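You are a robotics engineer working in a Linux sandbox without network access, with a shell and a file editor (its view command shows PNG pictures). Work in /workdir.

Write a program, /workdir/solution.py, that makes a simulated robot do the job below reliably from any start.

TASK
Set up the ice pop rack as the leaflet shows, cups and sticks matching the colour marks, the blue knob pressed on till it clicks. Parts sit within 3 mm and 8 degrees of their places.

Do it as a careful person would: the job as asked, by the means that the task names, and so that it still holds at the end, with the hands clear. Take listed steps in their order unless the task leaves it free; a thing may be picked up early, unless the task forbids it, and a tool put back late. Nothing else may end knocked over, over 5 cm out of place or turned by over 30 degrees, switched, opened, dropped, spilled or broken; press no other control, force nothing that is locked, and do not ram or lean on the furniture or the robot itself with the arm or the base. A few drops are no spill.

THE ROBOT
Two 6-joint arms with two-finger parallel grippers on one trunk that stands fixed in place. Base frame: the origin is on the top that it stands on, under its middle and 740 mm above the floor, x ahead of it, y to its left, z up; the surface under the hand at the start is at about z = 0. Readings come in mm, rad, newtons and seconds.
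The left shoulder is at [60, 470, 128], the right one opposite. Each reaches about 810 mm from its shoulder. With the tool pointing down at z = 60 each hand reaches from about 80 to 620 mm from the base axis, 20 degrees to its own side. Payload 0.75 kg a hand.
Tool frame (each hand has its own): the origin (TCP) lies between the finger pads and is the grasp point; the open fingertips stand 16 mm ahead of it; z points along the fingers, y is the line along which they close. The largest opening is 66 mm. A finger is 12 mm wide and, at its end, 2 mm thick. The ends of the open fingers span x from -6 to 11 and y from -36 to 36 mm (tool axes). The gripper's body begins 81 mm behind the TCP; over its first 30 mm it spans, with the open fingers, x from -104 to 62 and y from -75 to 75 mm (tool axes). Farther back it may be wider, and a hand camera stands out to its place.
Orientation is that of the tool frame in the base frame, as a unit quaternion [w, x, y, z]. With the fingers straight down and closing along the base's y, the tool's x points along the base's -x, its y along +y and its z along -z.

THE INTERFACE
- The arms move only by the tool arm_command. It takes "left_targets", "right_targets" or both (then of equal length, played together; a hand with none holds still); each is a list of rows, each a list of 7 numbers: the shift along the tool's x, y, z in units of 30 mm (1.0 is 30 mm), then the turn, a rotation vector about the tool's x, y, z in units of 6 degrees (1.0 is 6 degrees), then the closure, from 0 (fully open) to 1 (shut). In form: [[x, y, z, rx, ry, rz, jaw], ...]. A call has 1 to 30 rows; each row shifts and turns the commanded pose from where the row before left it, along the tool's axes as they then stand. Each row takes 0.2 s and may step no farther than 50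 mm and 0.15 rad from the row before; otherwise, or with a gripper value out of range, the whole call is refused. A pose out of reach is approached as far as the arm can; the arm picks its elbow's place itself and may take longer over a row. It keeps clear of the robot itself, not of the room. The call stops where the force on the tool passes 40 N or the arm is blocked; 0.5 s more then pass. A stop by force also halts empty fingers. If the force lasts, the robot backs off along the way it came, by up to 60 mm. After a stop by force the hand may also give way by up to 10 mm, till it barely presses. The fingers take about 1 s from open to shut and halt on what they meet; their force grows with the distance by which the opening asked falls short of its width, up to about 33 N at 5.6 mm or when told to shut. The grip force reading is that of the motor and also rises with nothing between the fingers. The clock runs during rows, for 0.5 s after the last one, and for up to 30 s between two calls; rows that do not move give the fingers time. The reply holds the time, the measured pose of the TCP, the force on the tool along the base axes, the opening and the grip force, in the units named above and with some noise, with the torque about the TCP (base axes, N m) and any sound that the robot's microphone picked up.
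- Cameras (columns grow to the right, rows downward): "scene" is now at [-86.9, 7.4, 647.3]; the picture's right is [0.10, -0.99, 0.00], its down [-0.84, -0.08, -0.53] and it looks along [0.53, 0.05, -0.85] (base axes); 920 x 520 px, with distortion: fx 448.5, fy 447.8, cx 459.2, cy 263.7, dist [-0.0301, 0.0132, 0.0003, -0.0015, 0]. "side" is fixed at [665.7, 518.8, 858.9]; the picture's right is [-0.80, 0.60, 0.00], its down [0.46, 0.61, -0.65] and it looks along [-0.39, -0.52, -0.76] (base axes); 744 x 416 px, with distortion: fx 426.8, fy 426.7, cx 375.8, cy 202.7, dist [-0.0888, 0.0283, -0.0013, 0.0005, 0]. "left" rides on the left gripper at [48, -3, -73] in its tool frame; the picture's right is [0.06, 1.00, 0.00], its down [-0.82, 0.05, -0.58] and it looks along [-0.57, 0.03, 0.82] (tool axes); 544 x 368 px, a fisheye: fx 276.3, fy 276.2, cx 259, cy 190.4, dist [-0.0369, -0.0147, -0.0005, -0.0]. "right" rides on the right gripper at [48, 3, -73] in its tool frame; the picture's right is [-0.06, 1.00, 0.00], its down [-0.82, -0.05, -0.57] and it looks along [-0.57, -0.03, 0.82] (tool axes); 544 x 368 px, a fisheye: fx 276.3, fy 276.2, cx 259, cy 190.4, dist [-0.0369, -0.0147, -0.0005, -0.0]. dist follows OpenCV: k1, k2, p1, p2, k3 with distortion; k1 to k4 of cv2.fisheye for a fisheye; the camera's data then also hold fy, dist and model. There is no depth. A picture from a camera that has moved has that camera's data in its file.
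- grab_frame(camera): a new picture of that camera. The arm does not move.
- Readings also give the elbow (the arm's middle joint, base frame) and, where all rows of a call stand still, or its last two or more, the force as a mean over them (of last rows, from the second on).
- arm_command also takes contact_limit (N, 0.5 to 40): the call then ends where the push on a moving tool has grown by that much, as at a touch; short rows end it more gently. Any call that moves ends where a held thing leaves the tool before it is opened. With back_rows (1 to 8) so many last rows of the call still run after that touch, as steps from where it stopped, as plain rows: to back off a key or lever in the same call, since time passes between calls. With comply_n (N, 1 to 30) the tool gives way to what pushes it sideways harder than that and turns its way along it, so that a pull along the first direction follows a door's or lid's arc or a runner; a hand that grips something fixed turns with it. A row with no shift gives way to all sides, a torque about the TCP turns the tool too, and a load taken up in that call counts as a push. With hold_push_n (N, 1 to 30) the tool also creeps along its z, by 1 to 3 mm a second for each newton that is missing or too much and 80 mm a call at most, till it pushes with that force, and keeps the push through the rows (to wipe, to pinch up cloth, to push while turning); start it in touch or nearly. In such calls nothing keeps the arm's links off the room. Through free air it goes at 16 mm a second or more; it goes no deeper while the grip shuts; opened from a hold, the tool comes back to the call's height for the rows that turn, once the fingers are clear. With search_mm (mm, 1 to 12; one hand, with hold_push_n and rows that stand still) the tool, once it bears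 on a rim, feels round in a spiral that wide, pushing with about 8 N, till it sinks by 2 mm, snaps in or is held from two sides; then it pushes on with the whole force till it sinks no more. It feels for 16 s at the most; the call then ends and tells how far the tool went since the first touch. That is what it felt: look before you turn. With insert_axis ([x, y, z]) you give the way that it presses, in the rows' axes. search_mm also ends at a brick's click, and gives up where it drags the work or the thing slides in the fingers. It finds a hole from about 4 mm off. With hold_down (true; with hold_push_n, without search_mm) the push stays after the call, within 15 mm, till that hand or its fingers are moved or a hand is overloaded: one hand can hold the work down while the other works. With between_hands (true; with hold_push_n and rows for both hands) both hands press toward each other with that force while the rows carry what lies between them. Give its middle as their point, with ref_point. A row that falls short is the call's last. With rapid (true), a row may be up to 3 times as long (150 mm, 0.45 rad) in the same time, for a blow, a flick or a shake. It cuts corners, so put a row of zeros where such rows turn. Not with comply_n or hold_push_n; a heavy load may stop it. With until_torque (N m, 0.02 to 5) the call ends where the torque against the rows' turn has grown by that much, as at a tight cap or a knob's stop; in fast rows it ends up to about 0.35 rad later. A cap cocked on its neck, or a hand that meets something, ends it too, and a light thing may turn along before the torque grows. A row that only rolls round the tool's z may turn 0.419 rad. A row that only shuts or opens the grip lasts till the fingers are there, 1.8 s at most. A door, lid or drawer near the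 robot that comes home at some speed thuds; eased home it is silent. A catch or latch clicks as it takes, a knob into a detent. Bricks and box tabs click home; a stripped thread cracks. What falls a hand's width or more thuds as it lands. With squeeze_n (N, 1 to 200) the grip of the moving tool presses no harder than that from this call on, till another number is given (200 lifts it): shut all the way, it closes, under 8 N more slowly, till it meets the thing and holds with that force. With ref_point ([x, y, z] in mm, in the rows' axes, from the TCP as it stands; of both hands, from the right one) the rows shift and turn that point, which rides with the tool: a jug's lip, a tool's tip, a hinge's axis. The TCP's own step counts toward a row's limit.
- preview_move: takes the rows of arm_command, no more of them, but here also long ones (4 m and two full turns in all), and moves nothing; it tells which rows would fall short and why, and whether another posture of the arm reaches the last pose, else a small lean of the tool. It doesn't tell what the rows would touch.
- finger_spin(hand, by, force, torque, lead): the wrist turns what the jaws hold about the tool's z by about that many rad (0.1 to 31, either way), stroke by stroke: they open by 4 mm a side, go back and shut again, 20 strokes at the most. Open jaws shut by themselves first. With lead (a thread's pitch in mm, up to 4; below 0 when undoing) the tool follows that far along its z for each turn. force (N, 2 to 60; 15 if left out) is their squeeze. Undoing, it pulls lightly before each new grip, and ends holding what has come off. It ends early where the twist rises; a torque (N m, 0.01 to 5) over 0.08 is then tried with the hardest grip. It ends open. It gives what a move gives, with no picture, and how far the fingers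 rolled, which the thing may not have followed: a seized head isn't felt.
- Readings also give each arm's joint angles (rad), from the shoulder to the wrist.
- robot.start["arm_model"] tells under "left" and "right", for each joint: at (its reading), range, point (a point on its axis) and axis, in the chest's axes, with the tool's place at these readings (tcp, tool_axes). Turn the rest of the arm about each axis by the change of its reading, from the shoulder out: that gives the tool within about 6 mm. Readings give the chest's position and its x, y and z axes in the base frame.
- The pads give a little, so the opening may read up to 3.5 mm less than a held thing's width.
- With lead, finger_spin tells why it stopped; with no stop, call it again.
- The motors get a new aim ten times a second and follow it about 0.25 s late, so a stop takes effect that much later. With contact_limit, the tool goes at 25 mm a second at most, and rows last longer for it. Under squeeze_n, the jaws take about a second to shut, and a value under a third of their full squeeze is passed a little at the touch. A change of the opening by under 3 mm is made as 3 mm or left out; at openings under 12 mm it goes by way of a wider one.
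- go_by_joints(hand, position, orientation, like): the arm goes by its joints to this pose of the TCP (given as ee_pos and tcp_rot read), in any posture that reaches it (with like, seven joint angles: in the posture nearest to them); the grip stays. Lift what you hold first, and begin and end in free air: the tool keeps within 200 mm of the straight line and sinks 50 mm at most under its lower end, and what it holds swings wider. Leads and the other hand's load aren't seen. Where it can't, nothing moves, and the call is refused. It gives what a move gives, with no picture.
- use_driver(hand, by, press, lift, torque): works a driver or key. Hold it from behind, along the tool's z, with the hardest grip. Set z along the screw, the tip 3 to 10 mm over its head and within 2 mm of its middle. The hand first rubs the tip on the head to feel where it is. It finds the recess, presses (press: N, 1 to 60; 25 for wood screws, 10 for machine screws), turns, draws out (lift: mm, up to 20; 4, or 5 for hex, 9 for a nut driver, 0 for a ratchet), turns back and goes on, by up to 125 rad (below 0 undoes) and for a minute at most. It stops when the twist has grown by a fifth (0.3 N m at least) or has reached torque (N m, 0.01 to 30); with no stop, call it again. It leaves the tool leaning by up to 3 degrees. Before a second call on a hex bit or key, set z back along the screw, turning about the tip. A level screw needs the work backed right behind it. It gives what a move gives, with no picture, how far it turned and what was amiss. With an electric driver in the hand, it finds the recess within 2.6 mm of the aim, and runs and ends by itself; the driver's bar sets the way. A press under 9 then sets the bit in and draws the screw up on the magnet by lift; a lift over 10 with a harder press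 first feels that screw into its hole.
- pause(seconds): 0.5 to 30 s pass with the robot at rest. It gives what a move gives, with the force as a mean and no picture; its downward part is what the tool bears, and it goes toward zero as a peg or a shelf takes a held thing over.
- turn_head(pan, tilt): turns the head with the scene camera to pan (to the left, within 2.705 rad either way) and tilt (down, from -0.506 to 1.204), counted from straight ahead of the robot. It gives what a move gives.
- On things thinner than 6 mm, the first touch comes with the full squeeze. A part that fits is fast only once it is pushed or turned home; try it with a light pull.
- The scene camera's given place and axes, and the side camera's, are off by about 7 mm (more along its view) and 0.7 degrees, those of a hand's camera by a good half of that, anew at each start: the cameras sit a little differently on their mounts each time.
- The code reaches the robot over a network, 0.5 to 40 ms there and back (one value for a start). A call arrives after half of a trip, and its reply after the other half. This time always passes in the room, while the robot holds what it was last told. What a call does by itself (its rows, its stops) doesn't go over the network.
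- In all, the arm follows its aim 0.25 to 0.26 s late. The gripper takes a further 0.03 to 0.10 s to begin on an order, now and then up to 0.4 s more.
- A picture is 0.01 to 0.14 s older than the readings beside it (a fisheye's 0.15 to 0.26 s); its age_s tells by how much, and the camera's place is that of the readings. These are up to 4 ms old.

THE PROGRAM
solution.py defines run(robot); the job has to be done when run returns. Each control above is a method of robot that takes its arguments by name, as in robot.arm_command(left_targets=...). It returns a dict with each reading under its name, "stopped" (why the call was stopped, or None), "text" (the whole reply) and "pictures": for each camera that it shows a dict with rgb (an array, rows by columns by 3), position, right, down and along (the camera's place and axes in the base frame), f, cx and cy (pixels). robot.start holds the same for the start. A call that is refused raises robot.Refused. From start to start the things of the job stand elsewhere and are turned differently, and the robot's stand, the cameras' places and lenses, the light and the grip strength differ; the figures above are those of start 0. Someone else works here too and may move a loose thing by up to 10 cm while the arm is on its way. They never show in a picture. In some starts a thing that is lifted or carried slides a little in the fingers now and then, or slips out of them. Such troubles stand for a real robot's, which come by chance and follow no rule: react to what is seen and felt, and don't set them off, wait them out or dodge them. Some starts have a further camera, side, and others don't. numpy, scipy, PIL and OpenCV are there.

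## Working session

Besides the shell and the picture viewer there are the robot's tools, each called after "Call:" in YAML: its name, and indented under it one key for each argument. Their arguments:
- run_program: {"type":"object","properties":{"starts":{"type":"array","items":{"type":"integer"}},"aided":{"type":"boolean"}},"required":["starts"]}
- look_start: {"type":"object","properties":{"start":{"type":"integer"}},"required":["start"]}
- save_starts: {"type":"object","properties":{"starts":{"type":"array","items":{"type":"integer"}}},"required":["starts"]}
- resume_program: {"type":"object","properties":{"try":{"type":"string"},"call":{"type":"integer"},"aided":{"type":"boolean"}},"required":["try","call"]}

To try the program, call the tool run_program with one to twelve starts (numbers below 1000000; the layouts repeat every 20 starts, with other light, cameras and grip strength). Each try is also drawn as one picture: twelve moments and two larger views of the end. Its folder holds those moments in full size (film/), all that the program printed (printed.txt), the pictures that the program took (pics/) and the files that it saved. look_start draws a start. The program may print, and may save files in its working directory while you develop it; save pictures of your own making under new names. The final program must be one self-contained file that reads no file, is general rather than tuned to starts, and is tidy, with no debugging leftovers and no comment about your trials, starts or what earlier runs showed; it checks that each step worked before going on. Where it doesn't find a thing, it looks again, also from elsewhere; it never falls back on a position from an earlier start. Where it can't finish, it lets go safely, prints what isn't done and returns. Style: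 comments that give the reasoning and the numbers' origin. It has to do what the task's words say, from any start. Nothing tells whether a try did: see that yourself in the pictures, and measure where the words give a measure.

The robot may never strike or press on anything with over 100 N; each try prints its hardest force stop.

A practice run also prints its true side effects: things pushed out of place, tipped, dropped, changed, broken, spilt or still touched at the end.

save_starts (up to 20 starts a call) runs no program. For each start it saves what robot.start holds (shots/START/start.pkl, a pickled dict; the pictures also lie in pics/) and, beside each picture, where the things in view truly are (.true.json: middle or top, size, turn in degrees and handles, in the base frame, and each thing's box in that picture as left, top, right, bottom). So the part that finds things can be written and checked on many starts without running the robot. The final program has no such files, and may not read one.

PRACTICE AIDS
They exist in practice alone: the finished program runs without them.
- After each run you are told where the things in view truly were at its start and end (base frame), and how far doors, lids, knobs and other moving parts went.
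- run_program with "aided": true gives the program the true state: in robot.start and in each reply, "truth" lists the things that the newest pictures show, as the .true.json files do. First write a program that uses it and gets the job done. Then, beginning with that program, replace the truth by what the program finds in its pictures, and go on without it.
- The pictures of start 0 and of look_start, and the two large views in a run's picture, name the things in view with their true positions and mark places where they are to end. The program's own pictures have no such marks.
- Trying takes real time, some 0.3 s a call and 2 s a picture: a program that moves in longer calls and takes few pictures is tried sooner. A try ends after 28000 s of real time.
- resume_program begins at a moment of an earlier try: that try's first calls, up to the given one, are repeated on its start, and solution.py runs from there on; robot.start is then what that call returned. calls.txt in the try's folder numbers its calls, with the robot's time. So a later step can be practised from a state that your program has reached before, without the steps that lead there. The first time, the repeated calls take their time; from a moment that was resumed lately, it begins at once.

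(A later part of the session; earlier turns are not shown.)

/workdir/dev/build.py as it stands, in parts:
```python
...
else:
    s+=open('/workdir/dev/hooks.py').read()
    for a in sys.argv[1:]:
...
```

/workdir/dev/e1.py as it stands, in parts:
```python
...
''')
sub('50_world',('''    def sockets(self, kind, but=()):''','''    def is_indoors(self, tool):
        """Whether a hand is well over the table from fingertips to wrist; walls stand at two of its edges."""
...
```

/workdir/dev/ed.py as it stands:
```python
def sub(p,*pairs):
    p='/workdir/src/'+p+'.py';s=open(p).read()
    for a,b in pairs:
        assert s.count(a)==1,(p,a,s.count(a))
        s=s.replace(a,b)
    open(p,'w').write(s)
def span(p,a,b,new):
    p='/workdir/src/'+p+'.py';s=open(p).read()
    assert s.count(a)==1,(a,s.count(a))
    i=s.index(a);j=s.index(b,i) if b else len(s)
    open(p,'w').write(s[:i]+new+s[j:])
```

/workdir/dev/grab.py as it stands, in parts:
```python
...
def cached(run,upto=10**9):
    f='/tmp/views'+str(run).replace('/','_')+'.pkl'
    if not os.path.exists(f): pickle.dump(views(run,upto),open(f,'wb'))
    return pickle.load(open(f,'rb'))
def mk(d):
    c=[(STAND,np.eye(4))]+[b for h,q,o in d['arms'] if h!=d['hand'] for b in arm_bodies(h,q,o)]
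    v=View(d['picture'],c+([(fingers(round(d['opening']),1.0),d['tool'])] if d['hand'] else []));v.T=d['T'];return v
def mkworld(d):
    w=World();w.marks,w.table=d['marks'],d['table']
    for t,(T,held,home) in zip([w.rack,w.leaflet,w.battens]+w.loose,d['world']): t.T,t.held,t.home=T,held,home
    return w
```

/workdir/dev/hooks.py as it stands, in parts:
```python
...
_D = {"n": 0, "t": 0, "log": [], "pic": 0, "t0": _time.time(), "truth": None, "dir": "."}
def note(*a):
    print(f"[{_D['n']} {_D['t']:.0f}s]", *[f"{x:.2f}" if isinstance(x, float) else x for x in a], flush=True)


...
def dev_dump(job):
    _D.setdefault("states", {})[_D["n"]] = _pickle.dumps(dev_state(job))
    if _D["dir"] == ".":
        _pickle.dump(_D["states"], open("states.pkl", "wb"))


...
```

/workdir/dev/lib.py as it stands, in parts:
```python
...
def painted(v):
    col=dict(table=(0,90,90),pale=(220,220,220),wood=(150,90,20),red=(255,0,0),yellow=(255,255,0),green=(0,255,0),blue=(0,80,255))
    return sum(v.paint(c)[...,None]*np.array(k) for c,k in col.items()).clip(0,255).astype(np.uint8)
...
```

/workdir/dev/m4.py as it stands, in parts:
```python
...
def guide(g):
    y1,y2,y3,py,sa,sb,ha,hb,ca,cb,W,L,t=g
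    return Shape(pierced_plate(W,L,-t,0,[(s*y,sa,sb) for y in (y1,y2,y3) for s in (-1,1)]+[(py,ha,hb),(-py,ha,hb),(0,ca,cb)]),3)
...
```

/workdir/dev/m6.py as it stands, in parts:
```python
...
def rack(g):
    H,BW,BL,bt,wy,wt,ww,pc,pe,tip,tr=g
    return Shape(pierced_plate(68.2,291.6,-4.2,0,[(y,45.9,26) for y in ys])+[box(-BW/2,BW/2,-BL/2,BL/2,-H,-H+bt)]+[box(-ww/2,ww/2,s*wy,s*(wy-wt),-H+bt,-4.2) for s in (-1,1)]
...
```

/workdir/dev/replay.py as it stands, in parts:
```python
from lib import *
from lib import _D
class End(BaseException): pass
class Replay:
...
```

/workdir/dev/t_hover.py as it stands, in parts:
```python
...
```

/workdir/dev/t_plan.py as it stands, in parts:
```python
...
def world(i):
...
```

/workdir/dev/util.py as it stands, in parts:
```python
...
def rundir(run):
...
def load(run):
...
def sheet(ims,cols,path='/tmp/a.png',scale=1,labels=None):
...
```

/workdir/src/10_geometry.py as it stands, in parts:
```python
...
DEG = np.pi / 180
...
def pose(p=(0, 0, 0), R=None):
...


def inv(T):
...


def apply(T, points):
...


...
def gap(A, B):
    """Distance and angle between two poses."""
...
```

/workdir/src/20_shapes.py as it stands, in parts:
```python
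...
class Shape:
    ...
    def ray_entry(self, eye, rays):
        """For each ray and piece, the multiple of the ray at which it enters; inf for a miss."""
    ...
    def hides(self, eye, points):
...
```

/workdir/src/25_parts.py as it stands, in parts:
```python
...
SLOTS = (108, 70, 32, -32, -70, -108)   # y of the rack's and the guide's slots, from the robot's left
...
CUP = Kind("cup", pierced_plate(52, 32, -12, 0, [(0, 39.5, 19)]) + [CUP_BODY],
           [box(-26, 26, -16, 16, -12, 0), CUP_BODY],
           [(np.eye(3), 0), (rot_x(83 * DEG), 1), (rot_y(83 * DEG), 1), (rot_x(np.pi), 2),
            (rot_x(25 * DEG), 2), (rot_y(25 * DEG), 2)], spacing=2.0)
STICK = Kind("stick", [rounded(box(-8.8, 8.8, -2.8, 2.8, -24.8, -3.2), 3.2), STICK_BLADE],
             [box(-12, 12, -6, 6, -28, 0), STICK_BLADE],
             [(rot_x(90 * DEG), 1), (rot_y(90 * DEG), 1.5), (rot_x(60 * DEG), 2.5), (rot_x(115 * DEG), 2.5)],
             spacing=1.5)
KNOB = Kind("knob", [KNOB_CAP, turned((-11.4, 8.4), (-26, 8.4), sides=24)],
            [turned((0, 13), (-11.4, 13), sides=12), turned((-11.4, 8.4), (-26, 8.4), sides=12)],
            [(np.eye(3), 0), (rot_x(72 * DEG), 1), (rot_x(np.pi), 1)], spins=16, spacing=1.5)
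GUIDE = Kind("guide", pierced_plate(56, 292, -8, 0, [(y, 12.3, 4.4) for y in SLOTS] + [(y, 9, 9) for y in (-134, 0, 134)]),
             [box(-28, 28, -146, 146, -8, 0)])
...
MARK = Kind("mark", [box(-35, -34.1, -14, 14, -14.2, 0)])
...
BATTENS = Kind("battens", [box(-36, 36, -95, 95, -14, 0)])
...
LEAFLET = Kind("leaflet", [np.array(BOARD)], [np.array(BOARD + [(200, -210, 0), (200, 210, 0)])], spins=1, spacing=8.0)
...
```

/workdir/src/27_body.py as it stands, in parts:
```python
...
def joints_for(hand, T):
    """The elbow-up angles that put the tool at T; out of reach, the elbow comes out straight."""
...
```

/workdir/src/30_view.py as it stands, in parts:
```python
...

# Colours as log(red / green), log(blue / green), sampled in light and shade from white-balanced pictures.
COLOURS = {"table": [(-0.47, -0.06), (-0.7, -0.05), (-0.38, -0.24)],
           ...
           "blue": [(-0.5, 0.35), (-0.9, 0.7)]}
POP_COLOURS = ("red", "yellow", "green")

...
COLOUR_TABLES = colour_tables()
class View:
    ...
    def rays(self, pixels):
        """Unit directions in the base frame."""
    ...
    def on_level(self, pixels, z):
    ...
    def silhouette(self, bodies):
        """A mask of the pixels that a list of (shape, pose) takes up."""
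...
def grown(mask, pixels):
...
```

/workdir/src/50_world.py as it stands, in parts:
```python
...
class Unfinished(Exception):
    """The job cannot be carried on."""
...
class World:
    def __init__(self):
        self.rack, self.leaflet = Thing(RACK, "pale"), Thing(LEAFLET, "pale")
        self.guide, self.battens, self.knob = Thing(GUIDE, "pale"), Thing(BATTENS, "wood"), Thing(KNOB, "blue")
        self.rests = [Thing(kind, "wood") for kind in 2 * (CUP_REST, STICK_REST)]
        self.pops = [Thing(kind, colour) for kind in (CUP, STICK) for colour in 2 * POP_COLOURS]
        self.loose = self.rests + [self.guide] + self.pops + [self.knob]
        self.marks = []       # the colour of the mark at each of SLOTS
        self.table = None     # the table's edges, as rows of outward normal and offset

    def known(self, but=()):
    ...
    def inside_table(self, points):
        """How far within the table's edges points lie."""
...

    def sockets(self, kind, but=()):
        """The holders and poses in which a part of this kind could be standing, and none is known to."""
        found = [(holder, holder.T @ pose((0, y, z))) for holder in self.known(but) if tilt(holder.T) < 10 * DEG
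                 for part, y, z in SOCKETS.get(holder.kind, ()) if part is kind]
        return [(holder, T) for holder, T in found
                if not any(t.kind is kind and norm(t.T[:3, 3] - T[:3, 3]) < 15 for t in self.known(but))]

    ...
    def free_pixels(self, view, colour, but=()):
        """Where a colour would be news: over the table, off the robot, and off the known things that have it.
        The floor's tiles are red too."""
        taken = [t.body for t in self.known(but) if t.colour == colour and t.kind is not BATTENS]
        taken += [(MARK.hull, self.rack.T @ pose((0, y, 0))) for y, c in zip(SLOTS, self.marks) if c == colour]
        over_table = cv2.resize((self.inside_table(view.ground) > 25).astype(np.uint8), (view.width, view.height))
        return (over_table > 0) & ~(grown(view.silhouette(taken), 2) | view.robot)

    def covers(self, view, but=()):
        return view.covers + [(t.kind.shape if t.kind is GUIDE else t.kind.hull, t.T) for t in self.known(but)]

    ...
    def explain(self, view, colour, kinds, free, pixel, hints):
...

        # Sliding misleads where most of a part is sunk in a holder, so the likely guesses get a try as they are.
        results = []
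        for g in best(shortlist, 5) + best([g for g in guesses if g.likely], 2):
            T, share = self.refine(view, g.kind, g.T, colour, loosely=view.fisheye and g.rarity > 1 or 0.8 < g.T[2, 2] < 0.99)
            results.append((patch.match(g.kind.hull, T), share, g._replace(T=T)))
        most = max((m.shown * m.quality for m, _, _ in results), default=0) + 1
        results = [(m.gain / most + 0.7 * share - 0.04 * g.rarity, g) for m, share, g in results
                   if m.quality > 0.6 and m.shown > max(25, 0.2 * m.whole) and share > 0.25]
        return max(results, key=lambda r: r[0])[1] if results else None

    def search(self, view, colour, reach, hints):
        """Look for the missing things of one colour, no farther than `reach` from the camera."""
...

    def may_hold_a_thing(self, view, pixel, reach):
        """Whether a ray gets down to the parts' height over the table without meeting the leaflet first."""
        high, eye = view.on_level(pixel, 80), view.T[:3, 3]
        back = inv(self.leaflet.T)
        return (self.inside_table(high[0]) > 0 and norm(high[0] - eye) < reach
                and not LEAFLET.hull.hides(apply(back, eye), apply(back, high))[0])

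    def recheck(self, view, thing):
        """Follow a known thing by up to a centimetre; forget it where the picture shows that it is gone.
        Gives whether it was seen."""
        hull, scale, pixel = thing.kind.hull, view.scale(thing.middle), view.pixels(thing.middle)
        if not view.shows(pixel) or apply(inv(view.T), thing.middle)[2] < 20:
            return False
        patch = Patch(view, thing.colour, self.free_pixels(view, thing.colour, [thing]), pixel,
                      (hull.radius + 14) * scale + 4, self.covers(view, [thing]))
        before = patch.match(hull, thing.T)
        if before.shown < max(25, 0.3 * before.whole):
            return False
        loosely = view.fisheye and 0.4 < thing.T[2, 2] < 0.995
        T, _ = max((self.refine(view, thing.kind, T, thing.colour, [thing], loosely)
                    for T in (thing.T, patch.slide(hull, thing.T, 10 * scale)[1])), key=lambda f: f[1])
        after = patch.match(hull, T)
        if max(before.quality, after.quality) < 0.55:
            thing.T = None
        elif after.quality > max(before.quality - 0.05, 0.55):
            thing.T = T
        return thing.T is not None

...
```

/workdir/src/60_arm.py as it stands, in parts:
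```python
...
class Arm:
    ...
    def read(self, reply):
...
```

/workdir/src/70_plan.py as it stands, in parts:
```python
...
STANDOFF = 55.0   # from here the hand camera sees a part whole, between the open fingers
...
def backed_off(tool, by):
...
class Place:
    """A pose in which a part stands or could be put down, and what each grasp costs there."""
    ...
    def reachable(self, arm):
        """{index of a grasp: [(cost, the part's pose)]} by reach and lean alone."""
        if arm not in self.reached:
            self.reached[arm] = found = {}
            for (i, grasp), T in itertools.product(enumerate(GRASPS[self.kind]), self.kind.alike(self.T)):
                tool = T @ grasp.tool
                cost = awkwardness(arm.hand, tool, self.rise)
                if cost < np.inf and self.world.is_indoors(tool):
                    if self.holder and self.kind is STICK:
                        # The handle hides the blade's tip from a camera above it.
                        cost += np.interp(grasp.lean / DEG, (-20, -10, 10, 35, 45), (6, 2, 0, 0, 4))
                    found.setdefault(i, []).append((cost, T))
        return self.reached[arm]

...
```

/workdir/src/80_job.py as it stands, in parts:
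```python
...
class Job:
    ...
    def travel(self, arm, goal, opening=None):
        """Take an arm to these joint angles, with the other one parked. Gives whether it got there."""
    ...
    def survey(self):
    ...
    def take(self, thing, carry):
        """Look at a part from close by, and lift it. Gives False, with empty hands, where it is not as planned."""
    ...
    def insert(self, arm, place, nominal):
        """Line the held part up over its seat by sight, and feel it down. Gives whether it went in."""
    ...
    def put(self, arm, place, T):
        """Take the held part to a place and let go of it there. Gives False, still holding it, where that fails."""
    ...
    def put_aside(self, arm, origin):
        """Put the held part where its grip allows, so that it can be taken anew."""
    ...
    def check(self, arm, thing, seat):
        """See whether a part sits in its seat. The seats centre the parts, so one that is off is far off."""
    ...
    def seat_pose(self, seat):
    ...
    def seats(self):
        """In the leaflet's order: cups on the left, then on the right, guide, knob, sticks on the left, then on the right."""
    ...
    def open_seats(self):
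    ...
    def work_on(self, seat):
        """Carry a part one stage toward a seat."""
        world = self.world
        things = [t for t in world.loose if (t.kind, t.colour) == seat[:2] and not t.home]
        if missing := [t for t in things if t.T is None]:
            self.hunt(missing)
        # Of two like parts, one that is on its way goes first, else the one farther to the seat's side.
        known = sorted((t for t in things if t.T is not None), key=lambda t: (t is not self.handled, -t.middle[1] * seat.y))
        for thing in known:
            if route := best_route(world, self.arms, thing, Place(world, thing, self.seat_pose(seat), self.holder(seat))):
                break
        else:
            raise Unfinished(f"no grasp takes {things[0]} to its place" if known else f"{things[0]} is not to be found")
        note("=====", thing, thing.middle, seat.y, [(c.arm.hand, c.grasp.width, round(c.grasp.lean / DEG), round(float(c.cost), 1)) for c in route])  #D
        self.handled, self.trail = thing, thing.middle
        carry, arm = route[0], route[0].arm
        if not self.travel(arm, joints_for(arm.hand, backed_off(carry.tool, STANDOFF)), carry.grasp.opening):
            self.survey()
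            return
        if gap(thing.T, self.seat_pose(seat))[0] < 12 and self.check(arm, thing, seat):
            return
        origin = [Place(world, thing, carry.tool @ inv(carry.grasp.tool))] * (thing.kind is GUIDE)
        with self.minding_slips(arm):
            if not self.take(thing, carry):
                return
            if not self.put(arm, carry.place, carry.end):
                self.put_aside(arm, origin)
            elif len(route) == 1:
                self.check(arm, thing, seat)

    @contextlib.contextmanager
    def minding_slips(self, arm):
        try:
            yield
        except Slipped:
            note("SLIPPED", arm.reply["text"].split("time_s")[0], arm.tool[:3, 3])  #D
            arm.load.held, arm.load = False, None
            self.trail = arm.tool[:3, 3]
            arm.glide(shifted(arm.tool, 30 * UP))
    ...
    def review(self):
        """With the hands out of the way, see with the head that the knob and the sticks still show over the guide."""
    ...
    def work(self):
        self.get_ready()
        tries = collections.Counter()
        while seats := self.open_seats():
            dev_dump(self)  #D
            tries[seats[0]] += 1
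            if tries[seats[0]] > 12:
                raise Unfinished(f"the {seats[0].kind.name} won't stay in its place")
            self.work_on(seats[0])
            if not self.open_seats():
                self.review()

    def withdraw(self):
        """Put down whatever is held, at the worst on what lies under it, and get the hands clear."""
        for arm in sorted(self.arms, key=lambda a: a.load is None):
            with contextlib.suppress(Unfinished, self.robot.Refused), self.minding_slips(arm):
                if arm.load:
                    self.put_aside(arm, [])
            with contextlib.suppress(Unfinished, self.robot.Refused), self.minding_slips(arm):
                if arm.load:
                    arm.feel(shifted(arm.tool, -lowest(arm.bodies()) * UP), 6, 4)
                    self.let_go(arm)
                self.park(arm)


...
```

```bash
cd /workdir/dev; python - <<'E'
s=open('hooks.py').read()
s=s.replace('''    print(f"[{_D['n']} {_D['t']:.0f}s]", *[f"{x:.2f}" if isinstance(x, float) else x for x in a], flush=True)''','''    if _D["dir"] == "." and "f" not in _D:
        _D["f"] = open("notes.txt", "w")
    print(f"[{_D['n']} {_D['t']:.0f}s]", *[f"{x:.2f}" if isinstance(x, float) else x for x in a], flush=True, file=_D.get("f"))''')
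open('hooks.py','w').write(s)
from util import *
import glob
fs=[rundir('13/3')+f'/v{n:04d}_hover.jpg' for n in (204,207)]+[rundir('13/16')+f'/v{n:04d}_hover.jpg' for n in (342,346)]
sheet([cv2.imread(f)[...,::-1] for f in fs],2,scale=0.7)
L=load('13/4');print([l[2]['truth'] for l in L if 'truth' in l[2]][-1])
E
```

```text
[{'name': 'red ice pop cup', 'centre': [331.0, -108.0, 49.0], 'size': [32.0, 52.0, 74.0], 'yaw': -90.0, 'tilt': 0, 'foot_top_z': [12.0, 86.0]}, {'name': 'red ice pop stick', 'centre': [331.0, -107.0, 80.0], 'size': [12.0, 24.0, 84.0], 'yaw': -90.0, 'tilt': 0, 'foot_top_z': [38.0, 122.0]}, {'name': 'yellow ice pop cup', 'centre': [331.0, 70.0, 49.0], 'size': [32.0, 52.0, 74.0], 'yaw': 90.0, 'tilt': 0, 'foot_top_z': [12.0, 86.0]}, {'name': 'yellow ice pop stick', 'centre': [331.0, 70.0, 80.0], 'size': [12.0, 24.0, 84.0], 'yaw': -90.0, 'tilt': 0, 'foot_top_z': [38.0, 122.0]}, {'name': 'green ice pop cup', 'centre': [331.0, -71.0, 49.0], 'size': [32.0, 52.0, 74.0], 'yaw': -90.0, 'tilt': 0, 'foot_top_z': [12.0, 86.0]}, {'name': 'green ice pop stick', 'centre': [332.0, 34.0, 80.0], 'size': [12.0, 24.0, 84.0], 'yaw': -90.0, 'tilt': 0, 'foot_top_z': [38.0, 122.0]}, {'name': 'yellow ice pop cup', 'centre': [331.0, -33.0, 49.0], 'size': [32.0, 52.0, 74.0], 'yaw': 90.0, 'tilt': 0, 'foot_top_z': [12.0, 86.0]}, {'name': 'yellow ice pop stick', 'centre': [331.0, -32.0, 80.0], 'size': [12.0, 24.0, 84.0], 'yaw': -90.0, 'tilt': 0, 'foot_top_z': [38.0, 122.0]}, {'name': 'green ice pop cup', 'centre': [331.0, 32.0, 49.0], 'size': [32.0, 52.0, 74.0], 'yaw': 90.0, 'tilt': 0, 'foot_top_z': [12.0, 86.0]}, {'name': 'green ice pop stick', 'centre': [331.0, -69.0, 80.0], 'size': [12.0, 24.0, 84.0], 'yaw': -90.0, 'tilt': 0, 'foot_top_z': [38.0, 122.0]}, {'name': 'red ice pop cup',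 'centre': [330.0, 108.0, 49.0], 'size': [32.0, 52.0, 74.0], 'yaw': -90.0, 'tilt': 0, 'foot_top_z': [12.0, 86.0]}, {'name': 'red ice pop stick', 'centre': [332.0, 109.0, 80.0], 'size': [12.0, 24.0, 84.0], 'yaw': -89.0, 'tilt': 0, 'foot_top_z': [38.0, 122.0]}, {'name': 'stick guide', 'centre': [331.0, 1.0, 90.0], 'size': [292.0, 56.0, 8.0], 'yaw': -90.0, 'tilt': 0, 'foot_top_z': [86.0, 94.0]}, {'name': 'lock knob', 'centre': [330.0, 0.0, 108.0], 'size': [26.0, 26.0, 26.0], 'yaw': 169.0, 'tilt': 0, 'foot_top_z': [95.0, 121.0]}, {'name': 'stick rest', 'centre': [196.0, -319.0, 31.0], 'size': [168.0, 76.0, 62.0], 'yaw': -76.0, 'tilt': 0, 'foot_top_z': [0.0, 62.0]}, {'name': 'cup rest', 'centre': [220.0, 305.0, 33.0], 'size': [188.0, 76.0, 66.0], 'yaw': -90.0, 'tilt': 0, 'foot_top_z': [0.0, 66.0]}]
```

View /tmp/a.png

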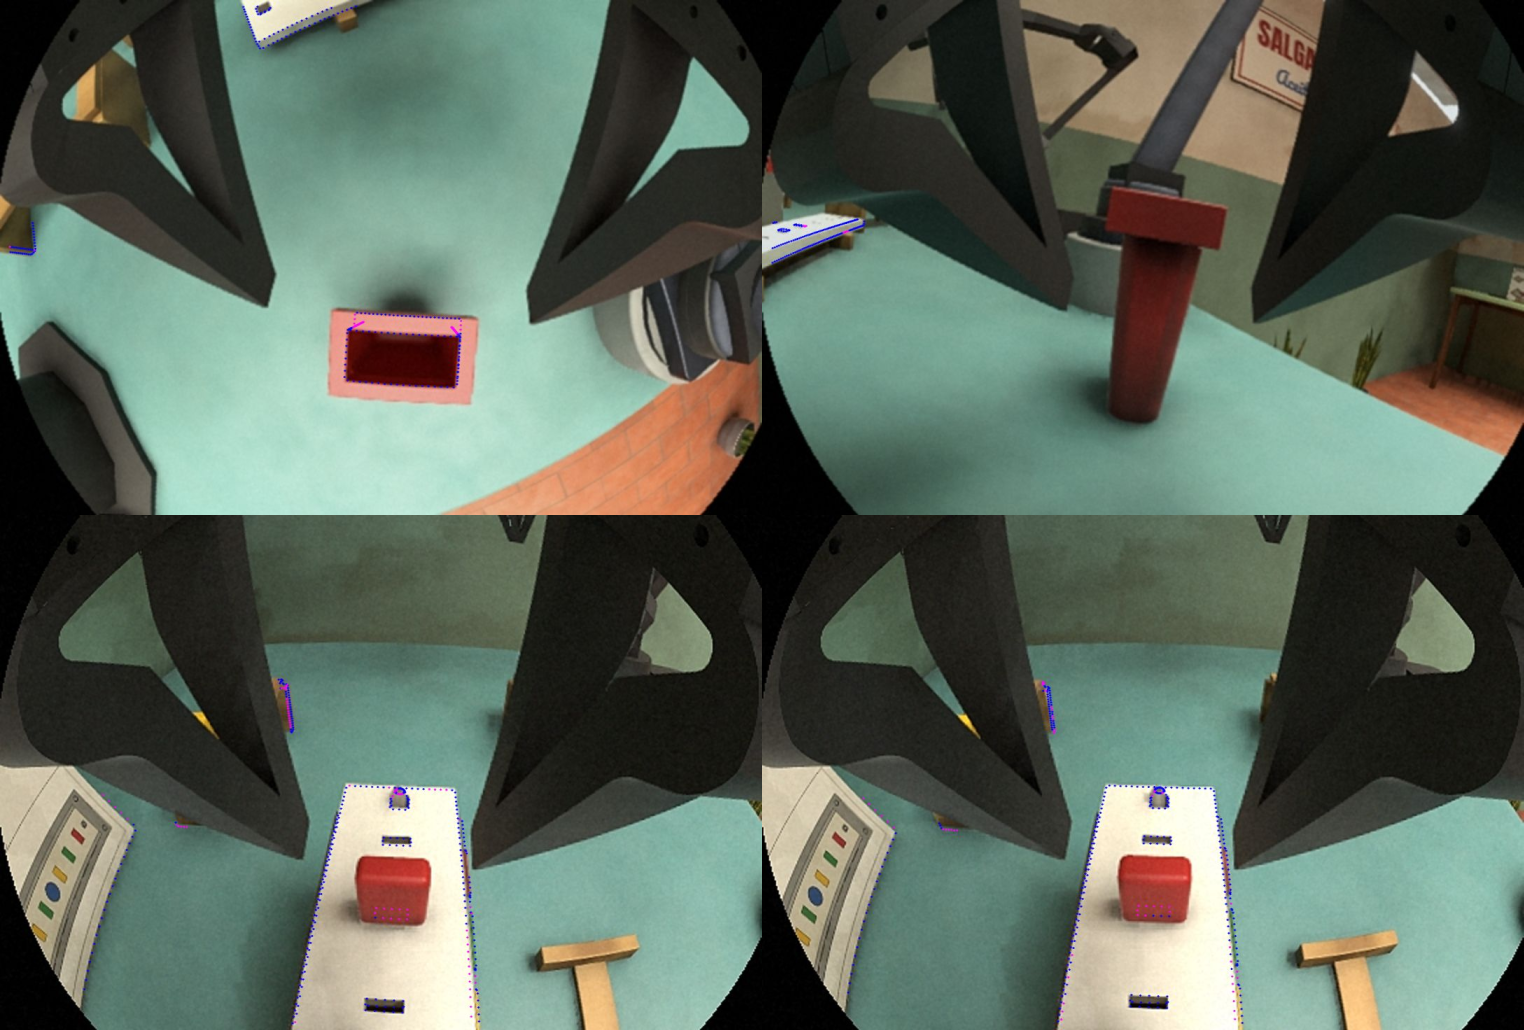

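```bash
cd /workdir/dev; cat > /tmp/c.py <<'E'
import sys;sys.path.insert(0,'/workdir/dev')
from grab import *
for r in sys.argv[1:]:
    V=cached(r);print(r,len(V),flush=True)
E
python /tmp/c.py 13/3 13/0 13/4 13/5 & python /tmp/c.py 13/16 13/6 13/7 13/13; wait
python - <<'E'
from grab import *
V=cached('13/3')
for n,d in V.items():
    v=mk(d);r,g,b=cv2.split(v.tone+2);t=v.table
    if t.mean()>0.01: print(n,d['hand'],d['caller'],f'{t.mean():.2f}','r/g',np.percentile((r/g)[t],[10,25,50,75,90]),'b/g',np.percentile((b/g)[t],[10,50,90]),'g',np.percentile(g[t],[10,50,90]).round(0))
    if n>204: break
v=mk(V[204]);print(v.rgb[368-272:368-270,544-335:544-333].reshape(-1,3),[ (h[368-272,544-335]-64.)*0.04 for h in v.hue])
sheet([painted(v)[::-1,::-1],v.rgb[::-1,::-1]],2)
E
```

```text
13/16 79
13/3 52
13/6 123
13/7 90
13/0 97
13/4 99
13/13 104
13/5 103
5 None find_fixtures 0.42 r/g [0.73 0.75 0.77 0.8  0.82] b/g [0.84 0.87 0.88] g [ 85. 146. 191.]
7 left calibrate 0.31 r/g [0.7  0.72 0.75 0.79 0.82] b/g [0.87 0.89 0.91] g [106. 151. 212.]
9 left calibrate 0.27 r/g [0.71 0.72 0.74 0.77 0.8 ] b/g [0.87 0.89 0.9 ] g [113. 156. 187.]
11 left calibrate 0.24 r/g [0.7  0.71 0.73 0.76 0.83] b/g [0.84 0.89 0.9 ] g [ 82. 141. 185.]
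14 right calibrate 0.32 r/g [0.75 0.76 0.8  0.83 0.86] b/g [0.87 0.89 0.9 ] g [ 89. 148. 190.]
16 right calibrate 0.29 r/g [0.73 0.74 0.77 0.81 0.84] b/g [0.87 0.89 0.9 ] g [101. 131. 184.]
18 right calibrate 0.19 r/g [0.75 0.76 0.8  0.82 0.88] b/g [0.86 0.89 0.9 ] g [ 98. 152. 182.]
21 left take 0.45 r/g [0.72 0.73 0.75 0.77 0.8 ] b/g [0.88 0.9  0.91] g [114. 199. 224.]
23 left take 0.45 r/g [0.72 0.73 0.75 0.77 0.8 ] b/g [0.87 0.9  0.91] g [103. 192. 216.]
30 left look_again 0.29 r/g [0.71 0.72 0.76 0.8  0.83] b/g [0.87 0.89 0.91] g [115. 163. 229.]
32 left look_again 0.29 r/g [0.71 0.72 0.75 0.8  0.83] b/g [0.87 0.89 0.91] g [107. 152. 212.]
46 left check 0.32 r/g [0.71 0.72 0.75 0.8  0.83] b/g [0.87 0.89 0.91] g [102. 155. 215.]
48 left take 0.44 r/g [0.7  0.71 0.73 0.76 0.79] b/g [0.87 0.88 0.9 ] g [108. 142. 169.]
50 left take 0.44 r/g [0.7  0.71 0.73 0.75 0.79] b/g [0.86 0.88 0.9 ] g [ 95. 126. 159.]
58 left set_down 0.39 r/g [0.71 0.72 0.74 0.77 0.8 ] b/g [0.87 0.89 0.9 ] g [ 79. 153. 187.]
68 right take 0.34 r/g [0.78 0.8  0.81 0.82 0.84] b/g [0.87 0.9  0.9 ] g [ 69. 177. 189.]
70 right take 0.38 r/g [0.78 0.8  0.81 0.82 0.84] b/g [0.86 0.9  0.9 ] g [ 69. 166. 191.]
79 right look_again 0.29 r/g [0.75 0.77 0.8  0.82 0.85] b/g [0.86 0.89 0.91] g [ 86. 155. 200.]
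82 right look_again 0.29 r/g [0.75 0.77 0.8  0.82 0.85] b/g [0.86 0.9  0.9 ] g [ 82. 161. 201.]
99 right check 0.30 r/g [0.76 0.77 0.79 0.82 0.86] b/g [0.86 0.89 0.9 ] g [ 83. 160. 199.]
102 left take 0.48 r/g [0.7  0.71 0.73 0.77 0.79] b/g [0.88 0.89 0.91] g [116. 150. 191.]
104 left take 0.49 r/g [0.7  0.71 0.73 0.76 0.79] b/g [0.88 0.89 0.91] g [116. 149. 193.]
114 left look_again 0.28 r/g [0.7  0.71 0.74 0.78 0.81] b/g [0.87 0.89 0.9 ] g [ 97. 147. 206.]
117 left look_again 0.27 r/g [0.7  0.71 0.74 0.77 0.81] b/g [0.87 0.89 0.9 ] g [ 94. 143. 201.]
132 left check 0.30 r/g [0.7  0.71 0.73 0.77 0.8 ] b/g [0.87 0.89 0.9 ] g [ 95. 145. 202.]
134 left take 0.40 r/g [0.71 0.72 0.74 0.76 0.79] b/g [0.87 0.9  0.9 ] g [114. 160. 187.]
136 left take 0.41 r/g [0.71 0.72 0.74 0.76 0.79] b/g [0.88 0.9  0.9 ] g [110. 163. 191.]
144 left look_again 0.26 r/g [0.7  0.72 0.74 0.77 0.8 ] b/g [0.87 0.89 0.9 ] g [ 98. 158. 220.]
147 left look_again 0.26 r/g [0.7  0.71 0.73 0.76 0.8 ] b/g [0.87 0.89 0.9 ] g [ 81. 133. 186.]
161 left check 0.28 r/g [0.7  0.71 0.73 0.76 0.79] b/g [0.86 0.88 0.9 ] g [ 80. 124. 183.]
164 right take 0.16 r/g [0.74 0.75 0.76 0.77 0.8 ] b/g [0.86 0.88 0.9 ] g [ 75. 102. 151.]
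166 right take 0.17 r/g [0.75 0.75 0.76 0.77 0.79] b/g [0.85 0.87 0.9 ] g [ 69.  93. 149.]
175 right look_again 0.21 r/g [0.74 0.75 0.8  0.82 0.86] b/g [0.87 0.9  0.9 ] g [105. 147. 185.]
177 right look_again 0.22 r/g [0.74 0.75 0.79 0.82 0.85] b/g [0.87 0.89 0.9 ] g [ 95. 133. 170.]
193 right check 0.23 r/g [0.73 0.74 0.76 0.81 0.83] b/g [0.88 0.89 0.9 ] g [ 97. 133. 167.]
196 left take 0.55 r/g [0.72 0.73 0.77 0.8  0.82] b/g [0.88 0.9  0.92] g [130. 194. 245.]
199 left take 0.40 r/g [0.71 0.73 0.74 0.76 0.78] b/g [0.87 0.9  0.92] g [ 61. 185. 235.]
202 None survey 0.42 r/g [0.73 0.75 0.77 0.8  0.82] b/g [0.84 0.87 0.88] g [ 86. 146. 191.]
204 left take 0.54 r/g [0.72 0.73 0.77 0.8  0.82] b/g [0.88 0.9  0.93] g [122. 180. 226.]
207 left take 0.38 r/g [0.71 0.72 0.73 0.75 0.77] b/g [0.87 0.9  0.92] g [ 59. 156. 196.]
[[238 160 149]
 [236 159 147]
 [235 158 146]
 [235 158 147]] [np.float64(0.16), np.float64(-0.04)]
```

View /tmp/a.png

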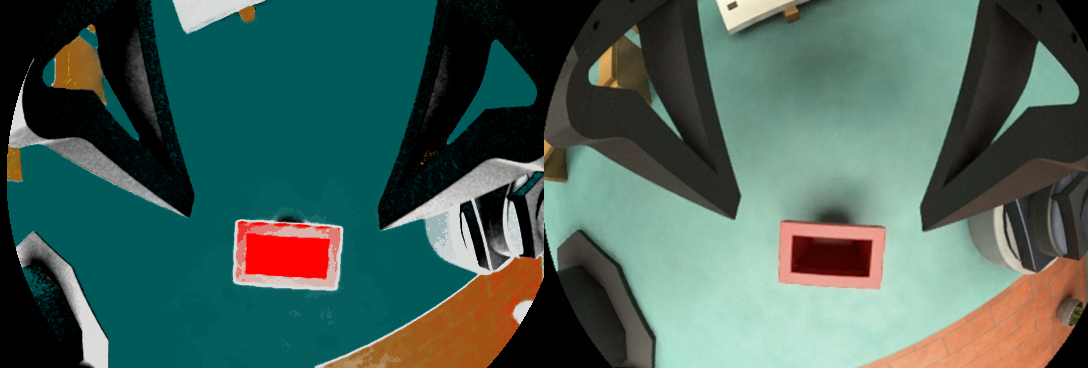

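```bash
cd /workdir/dev; cat > m_col.py <<'E'
# histograms of the hues of each class of thing, over cached views
from grab import *
H={c:np.zeros((128,128)) for c in ('table','guide','rack','wood','red','yellow','green','blue')}
P={c:[] for c in H}
for run in sys.argv[2:]:
    V=cached(run)
    for n,d in V.items():
        if d['caller'] in('find_fixtures','calibrate'): continue
        v=mk(d);w=mkworld(d)
        px=np.stack(np.meshgrid(np.arange(0,v.width,3),np.arange(0,v.height,3)),-1);rays=v.rays(px);eye=v.T[:3,3];sh=px.shape[:2]
        depth=np.full(len(rays),np.inf);lab=np.zeros(len(rays),int);names=['table']
        items=[(t.kind.hull,t.T,{'pale':t.kind.name}.get(t.colour,t.colour) if t.kind is not BATTENS and norm(t.middle-eye)<(300 if v.fisheye else 900) else 'x') for t in w.known()]+[(s,T,'x') for s,T in v.covers]
        if d['load']: items.append(({'cup':CUP,'stick':STICK,'knob':KNOB,'guide':GUIDE}[d['load'][0]].hull,d['tool']@d['grip'],'guide' if d['load'][1]=='pale' else d['load'][1]))
        for s,T,name in items:
            near=norm(np.cross(rays,apply(T,s.middle)-eye),axis=1)<s.radius
            e=np.full(len(rays),np.inf)
            if near.any(): e[near]=s.ray_entry(apply(inv(T),eye),rays[near]@T[:3,:3]).min(1)
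            names.append(name);lab[e<depth]=len(names)-1;depth=np.minimum(depth,e)
        lab=lab.reshape(sh).astype(np.float32);k=np.ones((5,5) if v.fisheye else (2,2),np.uint8);core=(cv2.erode(lab,k)==cv2.dilate(lab,k))&v.clear[::3,::3]
        tab=(w.inside_table(v.on_level(px,0)).reshape(sh)>60)
        for i,name in enumerate(names):
            m=core&(lab==i)&(tab if i==0 else True)
            if name in H and m.sum()>3:
                a,b=v.hue[0][::3,::3][m],v.hue[1][::3,::3][m]
                np.add.at(H[name],(a,b),1/max(m.sum(),100))
pickle.dump(H,open(sys.argv[1],'wb'))
E
python m_col.py /tmp/h1.pkl 13/3 13/0 13/4 13/5 11/1 & python m_col.py /tmp/h2.pkl 13/16 13/6 13/7 13/13 11/15; wait
cat > m_col2.py <<'E'
from lib import *
H=[pickle.load(open(f,'rb')) for f in glob.glob('/tmp/h?.pkl')];H={k:sum(h[k] for h in H) for k in H[0]}
ims=[];lab=np.argmax(list(COLOUR_TABLES.values()),0).astype(np.uint8);K=5
big=cv2.resize(lab,None,fx=K,fy=K,interpolation=cv2.INTER_NEAREST);edge=cv2.dilate(big,np.ones((2,2)))!=big
for k,h in H.items():
    g=np.clip(np.log10(h/h.sum()+1e-9)+5,0,4)/4*255;im=cv2.applyColorMap(cv2.resize(g.astype(np.uint8),None,fx=K,fy=K,interpolation=cv2.INTER_NEAREST),cv2.COLORMAP_INFERNO)[...,::-1].copy()
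    im[edge]=(0,255,255);im[64*K+2,::4]=255;im[::4,64*K+2]=255;ims.append(im[20*K:110*K,10*K:95*K])
    print(k,{c:round(float((t*h).sum()/h.sum()),3) for c,t in COLOUR_TABLES.items()})
sheet(ims,4,labels=list(H))
E
python m_col2.py
```

```text
table {'table': 0.985, 'pale': 0.013, 'wood': 0.0, 'red': 0.0, 'yellow': 0.0, 'green': 0.0, 'blue': 0.001}
guide {'table': 0.037, 'pale': 0.954, 'wood': 0.006, 'red': 0.001, 'yellow': 0.001, 'green': 0.0, 'blue': 0.001}
rack {'table': 0.041, 'pale': 0.911, 'wood': 0.029, 'red': 0.006, 'yellow': 0.005, 'green': 0.007, 'blue': 0.0}
wood {'table': 0.02, 'pale': 0.047, 'wood': 0.919, 'red': 0.0, 'yellow': 0.013, 'green': 0.0, 'blue': 0.0}
red {'table': 0.002, 'pale': 0.01, 'wood': 0.006, 'red': 0.982, 'yellow': 0.0, 'green': 0.0, 'blue': 0.0}
yellow {'table': 0.002, 'pale': 0.001, 'wood': 0.024, 'red': 0.0, 'yellow': 0.971, 'green': 0.002, 'blue': 0.0}
green {'table': 0.047, 'pale': 0.002, 'wood': 0.004, 'red': 0.0, 'yellow': 0.004, 'green': 0.943, 'blue': 0.0}
blue {'table': 0.013, 'pale': 0.017, 'wood': 0.0, 'red': 0.0, 'yellow': 0.0, 'green': 0.0, 'blue': 0.971}
```

View /tmp/a.png

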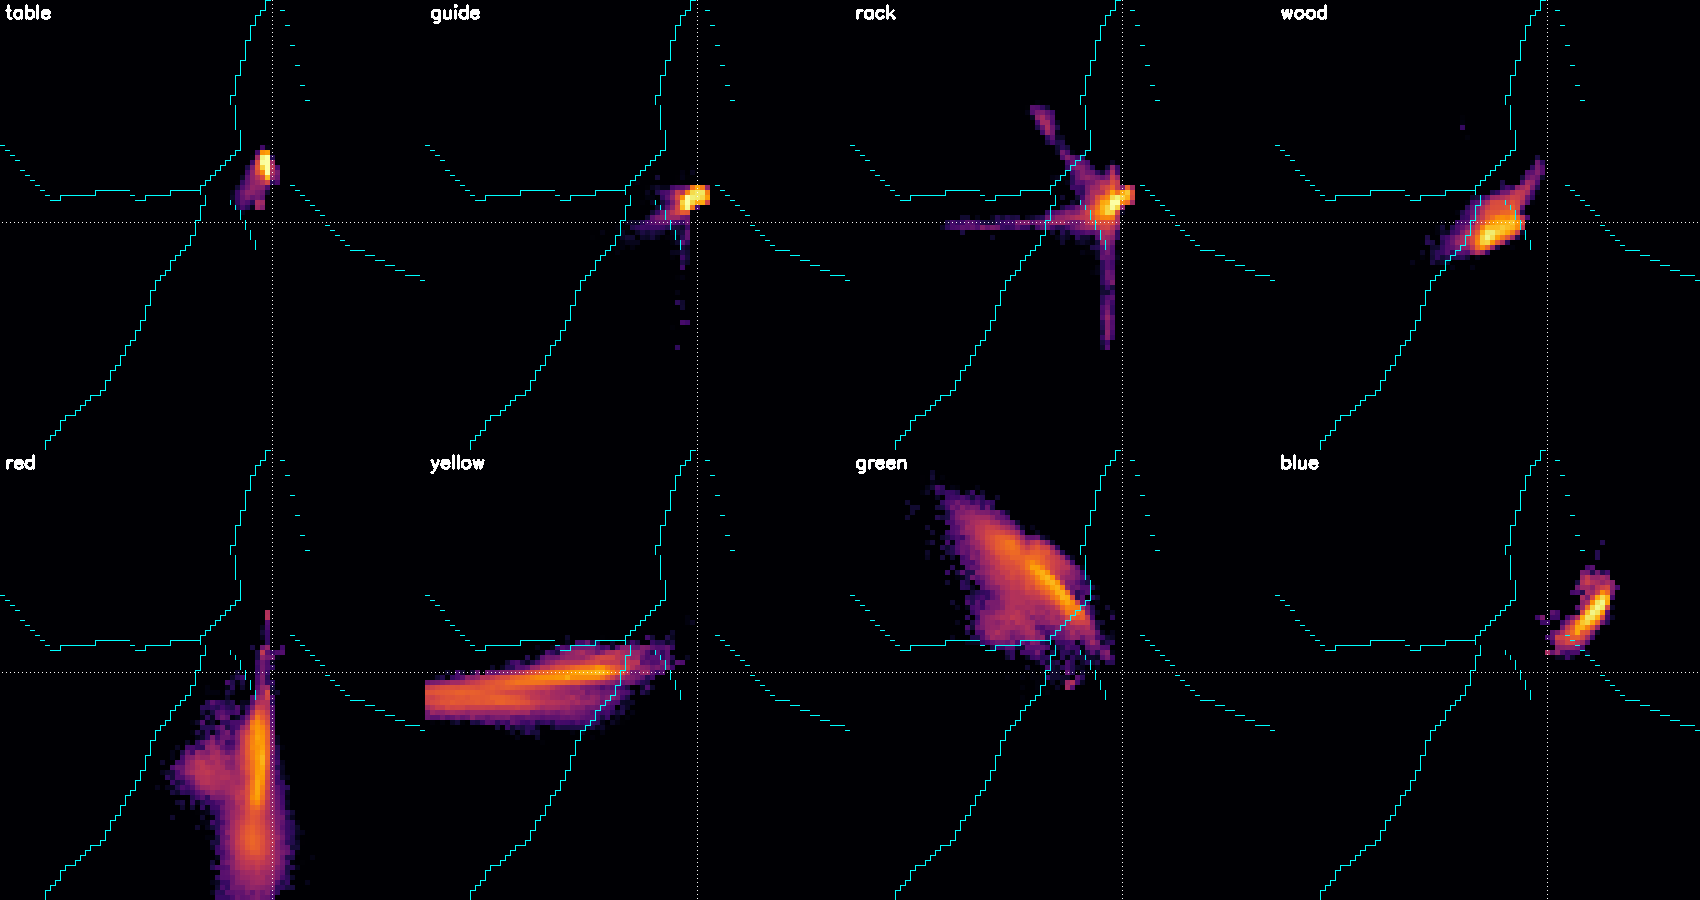

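```bash
cd /workdir/dev; python - <<'E'
from ed import *
span('30_view','# Colours as log','POP_COLOURS =','''# Colours as log(red / green), log(blue / green), sampled from white-balanced pictures.
# Each runs from nearly grey, where it glints, to deep in the shade.
COLOURS = {"table": [(-0.47, -0.06), (-0.7, -0.05), (-0.36, -0.15)],
           "pale": [(-0.16, -0.04), (-0.06, -0.11)],
           "wood": [(0.05, -0.33), (0.14, -0.45), (0.25, -0.52)],
           "red": [(0.2, -0.07), (0.45, -0.08), (0.7, -0.3), (0.9, -0.13), (1.6, -0.15)],
           "yellow": [(-0.08, -0.58), (0.03, -0.8), (0.1, -1.3), (0.15, -2.2)],
           "green": [(-0.48, -0.38), (-0.62, -0.48), (-0.9, -0.73), (-1.3, -1.0), (-0.5, -0.9), (-0.6, -1.4)],
           "blue": [(-0.33, 0.2), (-0.5, 0.35), (-0.9, 0.7)]}
''')
span('50_world','''        taken = [t.body for t in self.known(but) if t.colour''','''    def covers(self''','''        alike = [t.body for t in self.known(but) if t.colour == colour and t.kind is not BATTENS]
        alike += [(MARK.hull, self.rack.T @ pose((0, y, 0))) for y, c in zip(SLOTS, self.marks) if c == colour]
        taken = view.silhouette(alike)
        if self.guide.home and colour in POP_COLOURS:
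            # The guide hides the cups and marks under it, and a stick may stand in front of them.
            hiding = ~grown(view.silhouette([self.guide.body]) == 0, 3)
            taken[hiding] = view.silhouette([b for b in alike if b[1][2, 3] > self.guide.T[2, 3]])[hiding]
        over_table = cv2.resize((self.inside_table(view.ground) > 25).astype(np.uint8), (view.width, view.height))
        return (over_table > 0) & ~(grown(taken, 2) | view.robot)

''')
span('50_world','''    def may_hold_a_thing''','''    def recheck''','''    def may_hold_a_thing(self, view, pixel, reach):
        """Whether a ray gets down to the parts' height over the table within reach, without meeting the leaflet first."""
        eye, back = view.T[:3, 3], inv(self.leaflet.T)
        points = eye + np.arange(40, min(reach, 1500), 20)[:, None] * view.rays(pixel)
        points = points[(points[:, 2] > 0) & (points[:, 2] < 110) & (self.inside_table(points) > 0)]
        return len(points) > 0 and not LEAFLET.hull.hides(apply(back, eye), apply(back, points)).all()

''')
sub('50_world',('''if m.quality > 0.6 and m.shown''','''if m.quality > min(0.6, 1.2 - share) and m.shown'''),
('''        self.table = None     #''','''        self.setbacks = []    # poses of the tool at which the present step has failed
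        self.table = None     #'''),
('''    def sockets(self''','''    def bad_luck(self, tool):
        """A cost that makes the next try come from another side, where glare or a bad angle spoilt the last."""
        return sum(2.5 * np.exp(-(far / 40) ** 2 - (turn / (20 * DEG)) ** 2) for far, turn in (gap(tool, T) for T in self.setbacks))

    def sockets(self'''))
sub('70_plan',('found.setdefault(i, []).append((cost, T))','found.setdefault(i, []).append((cost + self.world.bad_luck(tool), T))'))
span('80_job','''        if not self.travel(arm, joints_for(arm.hand, backed_off(carry.tool, STANDOFF))''','''    @contextlib.contextmanager''','''        if not self.travel(arm, joints_for(arm.hand, backed_off(carry.tool, STANDOFF)), carry.grasp.opening):
            world.setbacks.append(carry.tool)
            self.survey()
            return
        if gap(thing.T, self.seat_pose(seat))[0] < 12 and self.check(arm, thing, seat):
            return
        origin = [Place(world, thing, carry.tool @ inv(carry.grasp.tool))] * (thing.kind is GUIDE)
        with self.minding_slips(arm):
            if not self.take(thing, carry):
                world.setbacks.append(carry.tool)
            elif not self.put(arm, carry.place, carry.end):
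                world.setbacks.append(carry.end @ carry.grasp.tool)
                self.put_aside(arm, origin)
            elif len(route) == 1:
                self.check(arm, thing, seat)

''')
span('80_job','''        tries = collections.Counter()''','''    def withdraw''','''        tries = collections.Counter()
        while seats := self.open_seats():
            dev_dump(self)  #D
            if not tries[seats[0]]:
                self.world.setbacks = []
            tries[seats[0]] += 1
            if tries[seats[0]] > 16:
                raise Unfinished(f"16 tries did not get the {seats[0].kind.name} into its place")
            self.work_on(seats[0])
            if not self.open_seats():
                self.review()

''')
E
python m_col2.py; python t_hover.py 13/3 13/0 13/4 13/5 11/1 > /tmp/s1.txt & python t_hover.py 13/16 13/6 13/7 13/13 11/15 > /tmp/s2.txt; wait; cat > flt.py <<'E'
import sys,re,numpy as np
n=0
for l in sys.stdin:
    n+=1;m=re.search(r'tilt (\d+) \[(.*?)\] (\d+) \S+ (.*)',l)
    if not m or abs(int(m[1])-int(m[3]))>3 or np.abs(np.array(m[2].split(),float)).max()>12 or abs(float(m[2].split()[2]))>4 or m[4]!='[]': print(l,end='')
print(n,'lines')
E
cat /tmp/s1.txt /tmp/s2.txt | python flt.py
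```

```text
table {'table': 0.97, 'pale': 0.015, 'wood': 0.0, 'red': 0.0, 'yellow': 0.0, 'green': 0.004, 'blue': 0.011}
guide {'table': 0.063, 'pale': 0.889, 'wood': 0.007, 'red': 0.003, 'yellow': 0.001, 'green': 0.001, 'blue': 0.036}
rack {'table': 0.059, 'pale': 0.864, 'wood': 0.028, 'red': 0.014, 'yellow': 0.009, 'green': 0.01, 'blue': 0.016}
wood {'table': 0.012, 'pale': 0.037, 'wood': 0.854, 'red': 0.004, 'yellow': 0.09, 'green': 0.002, 'blue': 0.0}
red {'table': 0.002, 'pale': 0.005, 'wood': 0.005, 'red': 0.989, 'yellow': 0.0, 'green': 0.0, 'blue': 0.0}
yellow {'table': 0.001, 'pale': 0.001, 'wood': 0.011, 'red': 0.0, 'yellow': 0.986, 'green': 0.002, 'blue': 0.0}
green {'table': 0.008, 'pale': 0.002, 'wood': 0.003, 'red': 0.0, 'yellow': 0.008, 'green': 0.979, 'blue': 0.0}
blue {'table': 0.003, 'pale': 0.004, 'wood': 0.0, 'red': 0.0, 'yellow': 0.0, 'green': 0.0, 'blue': 0.992}
13/3 199 the red cup LOST
13/3 207 the red cup [ 49.81 148.05  35.82] tilt 163 [-2.19 -2.95 -1.18] 0 0.4s []
13/3 215 the red cup LOST
13/3 223 the red cup LOST
13/3 231 the red cup LOST
13/3 239 the red cup LOST
13/5 333 the red stick [ 280.13 -337.93   49.96] tilt 0 [-8.87  0.07  1.96] 0 1.5s ['the stick rest']
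169 lines
```

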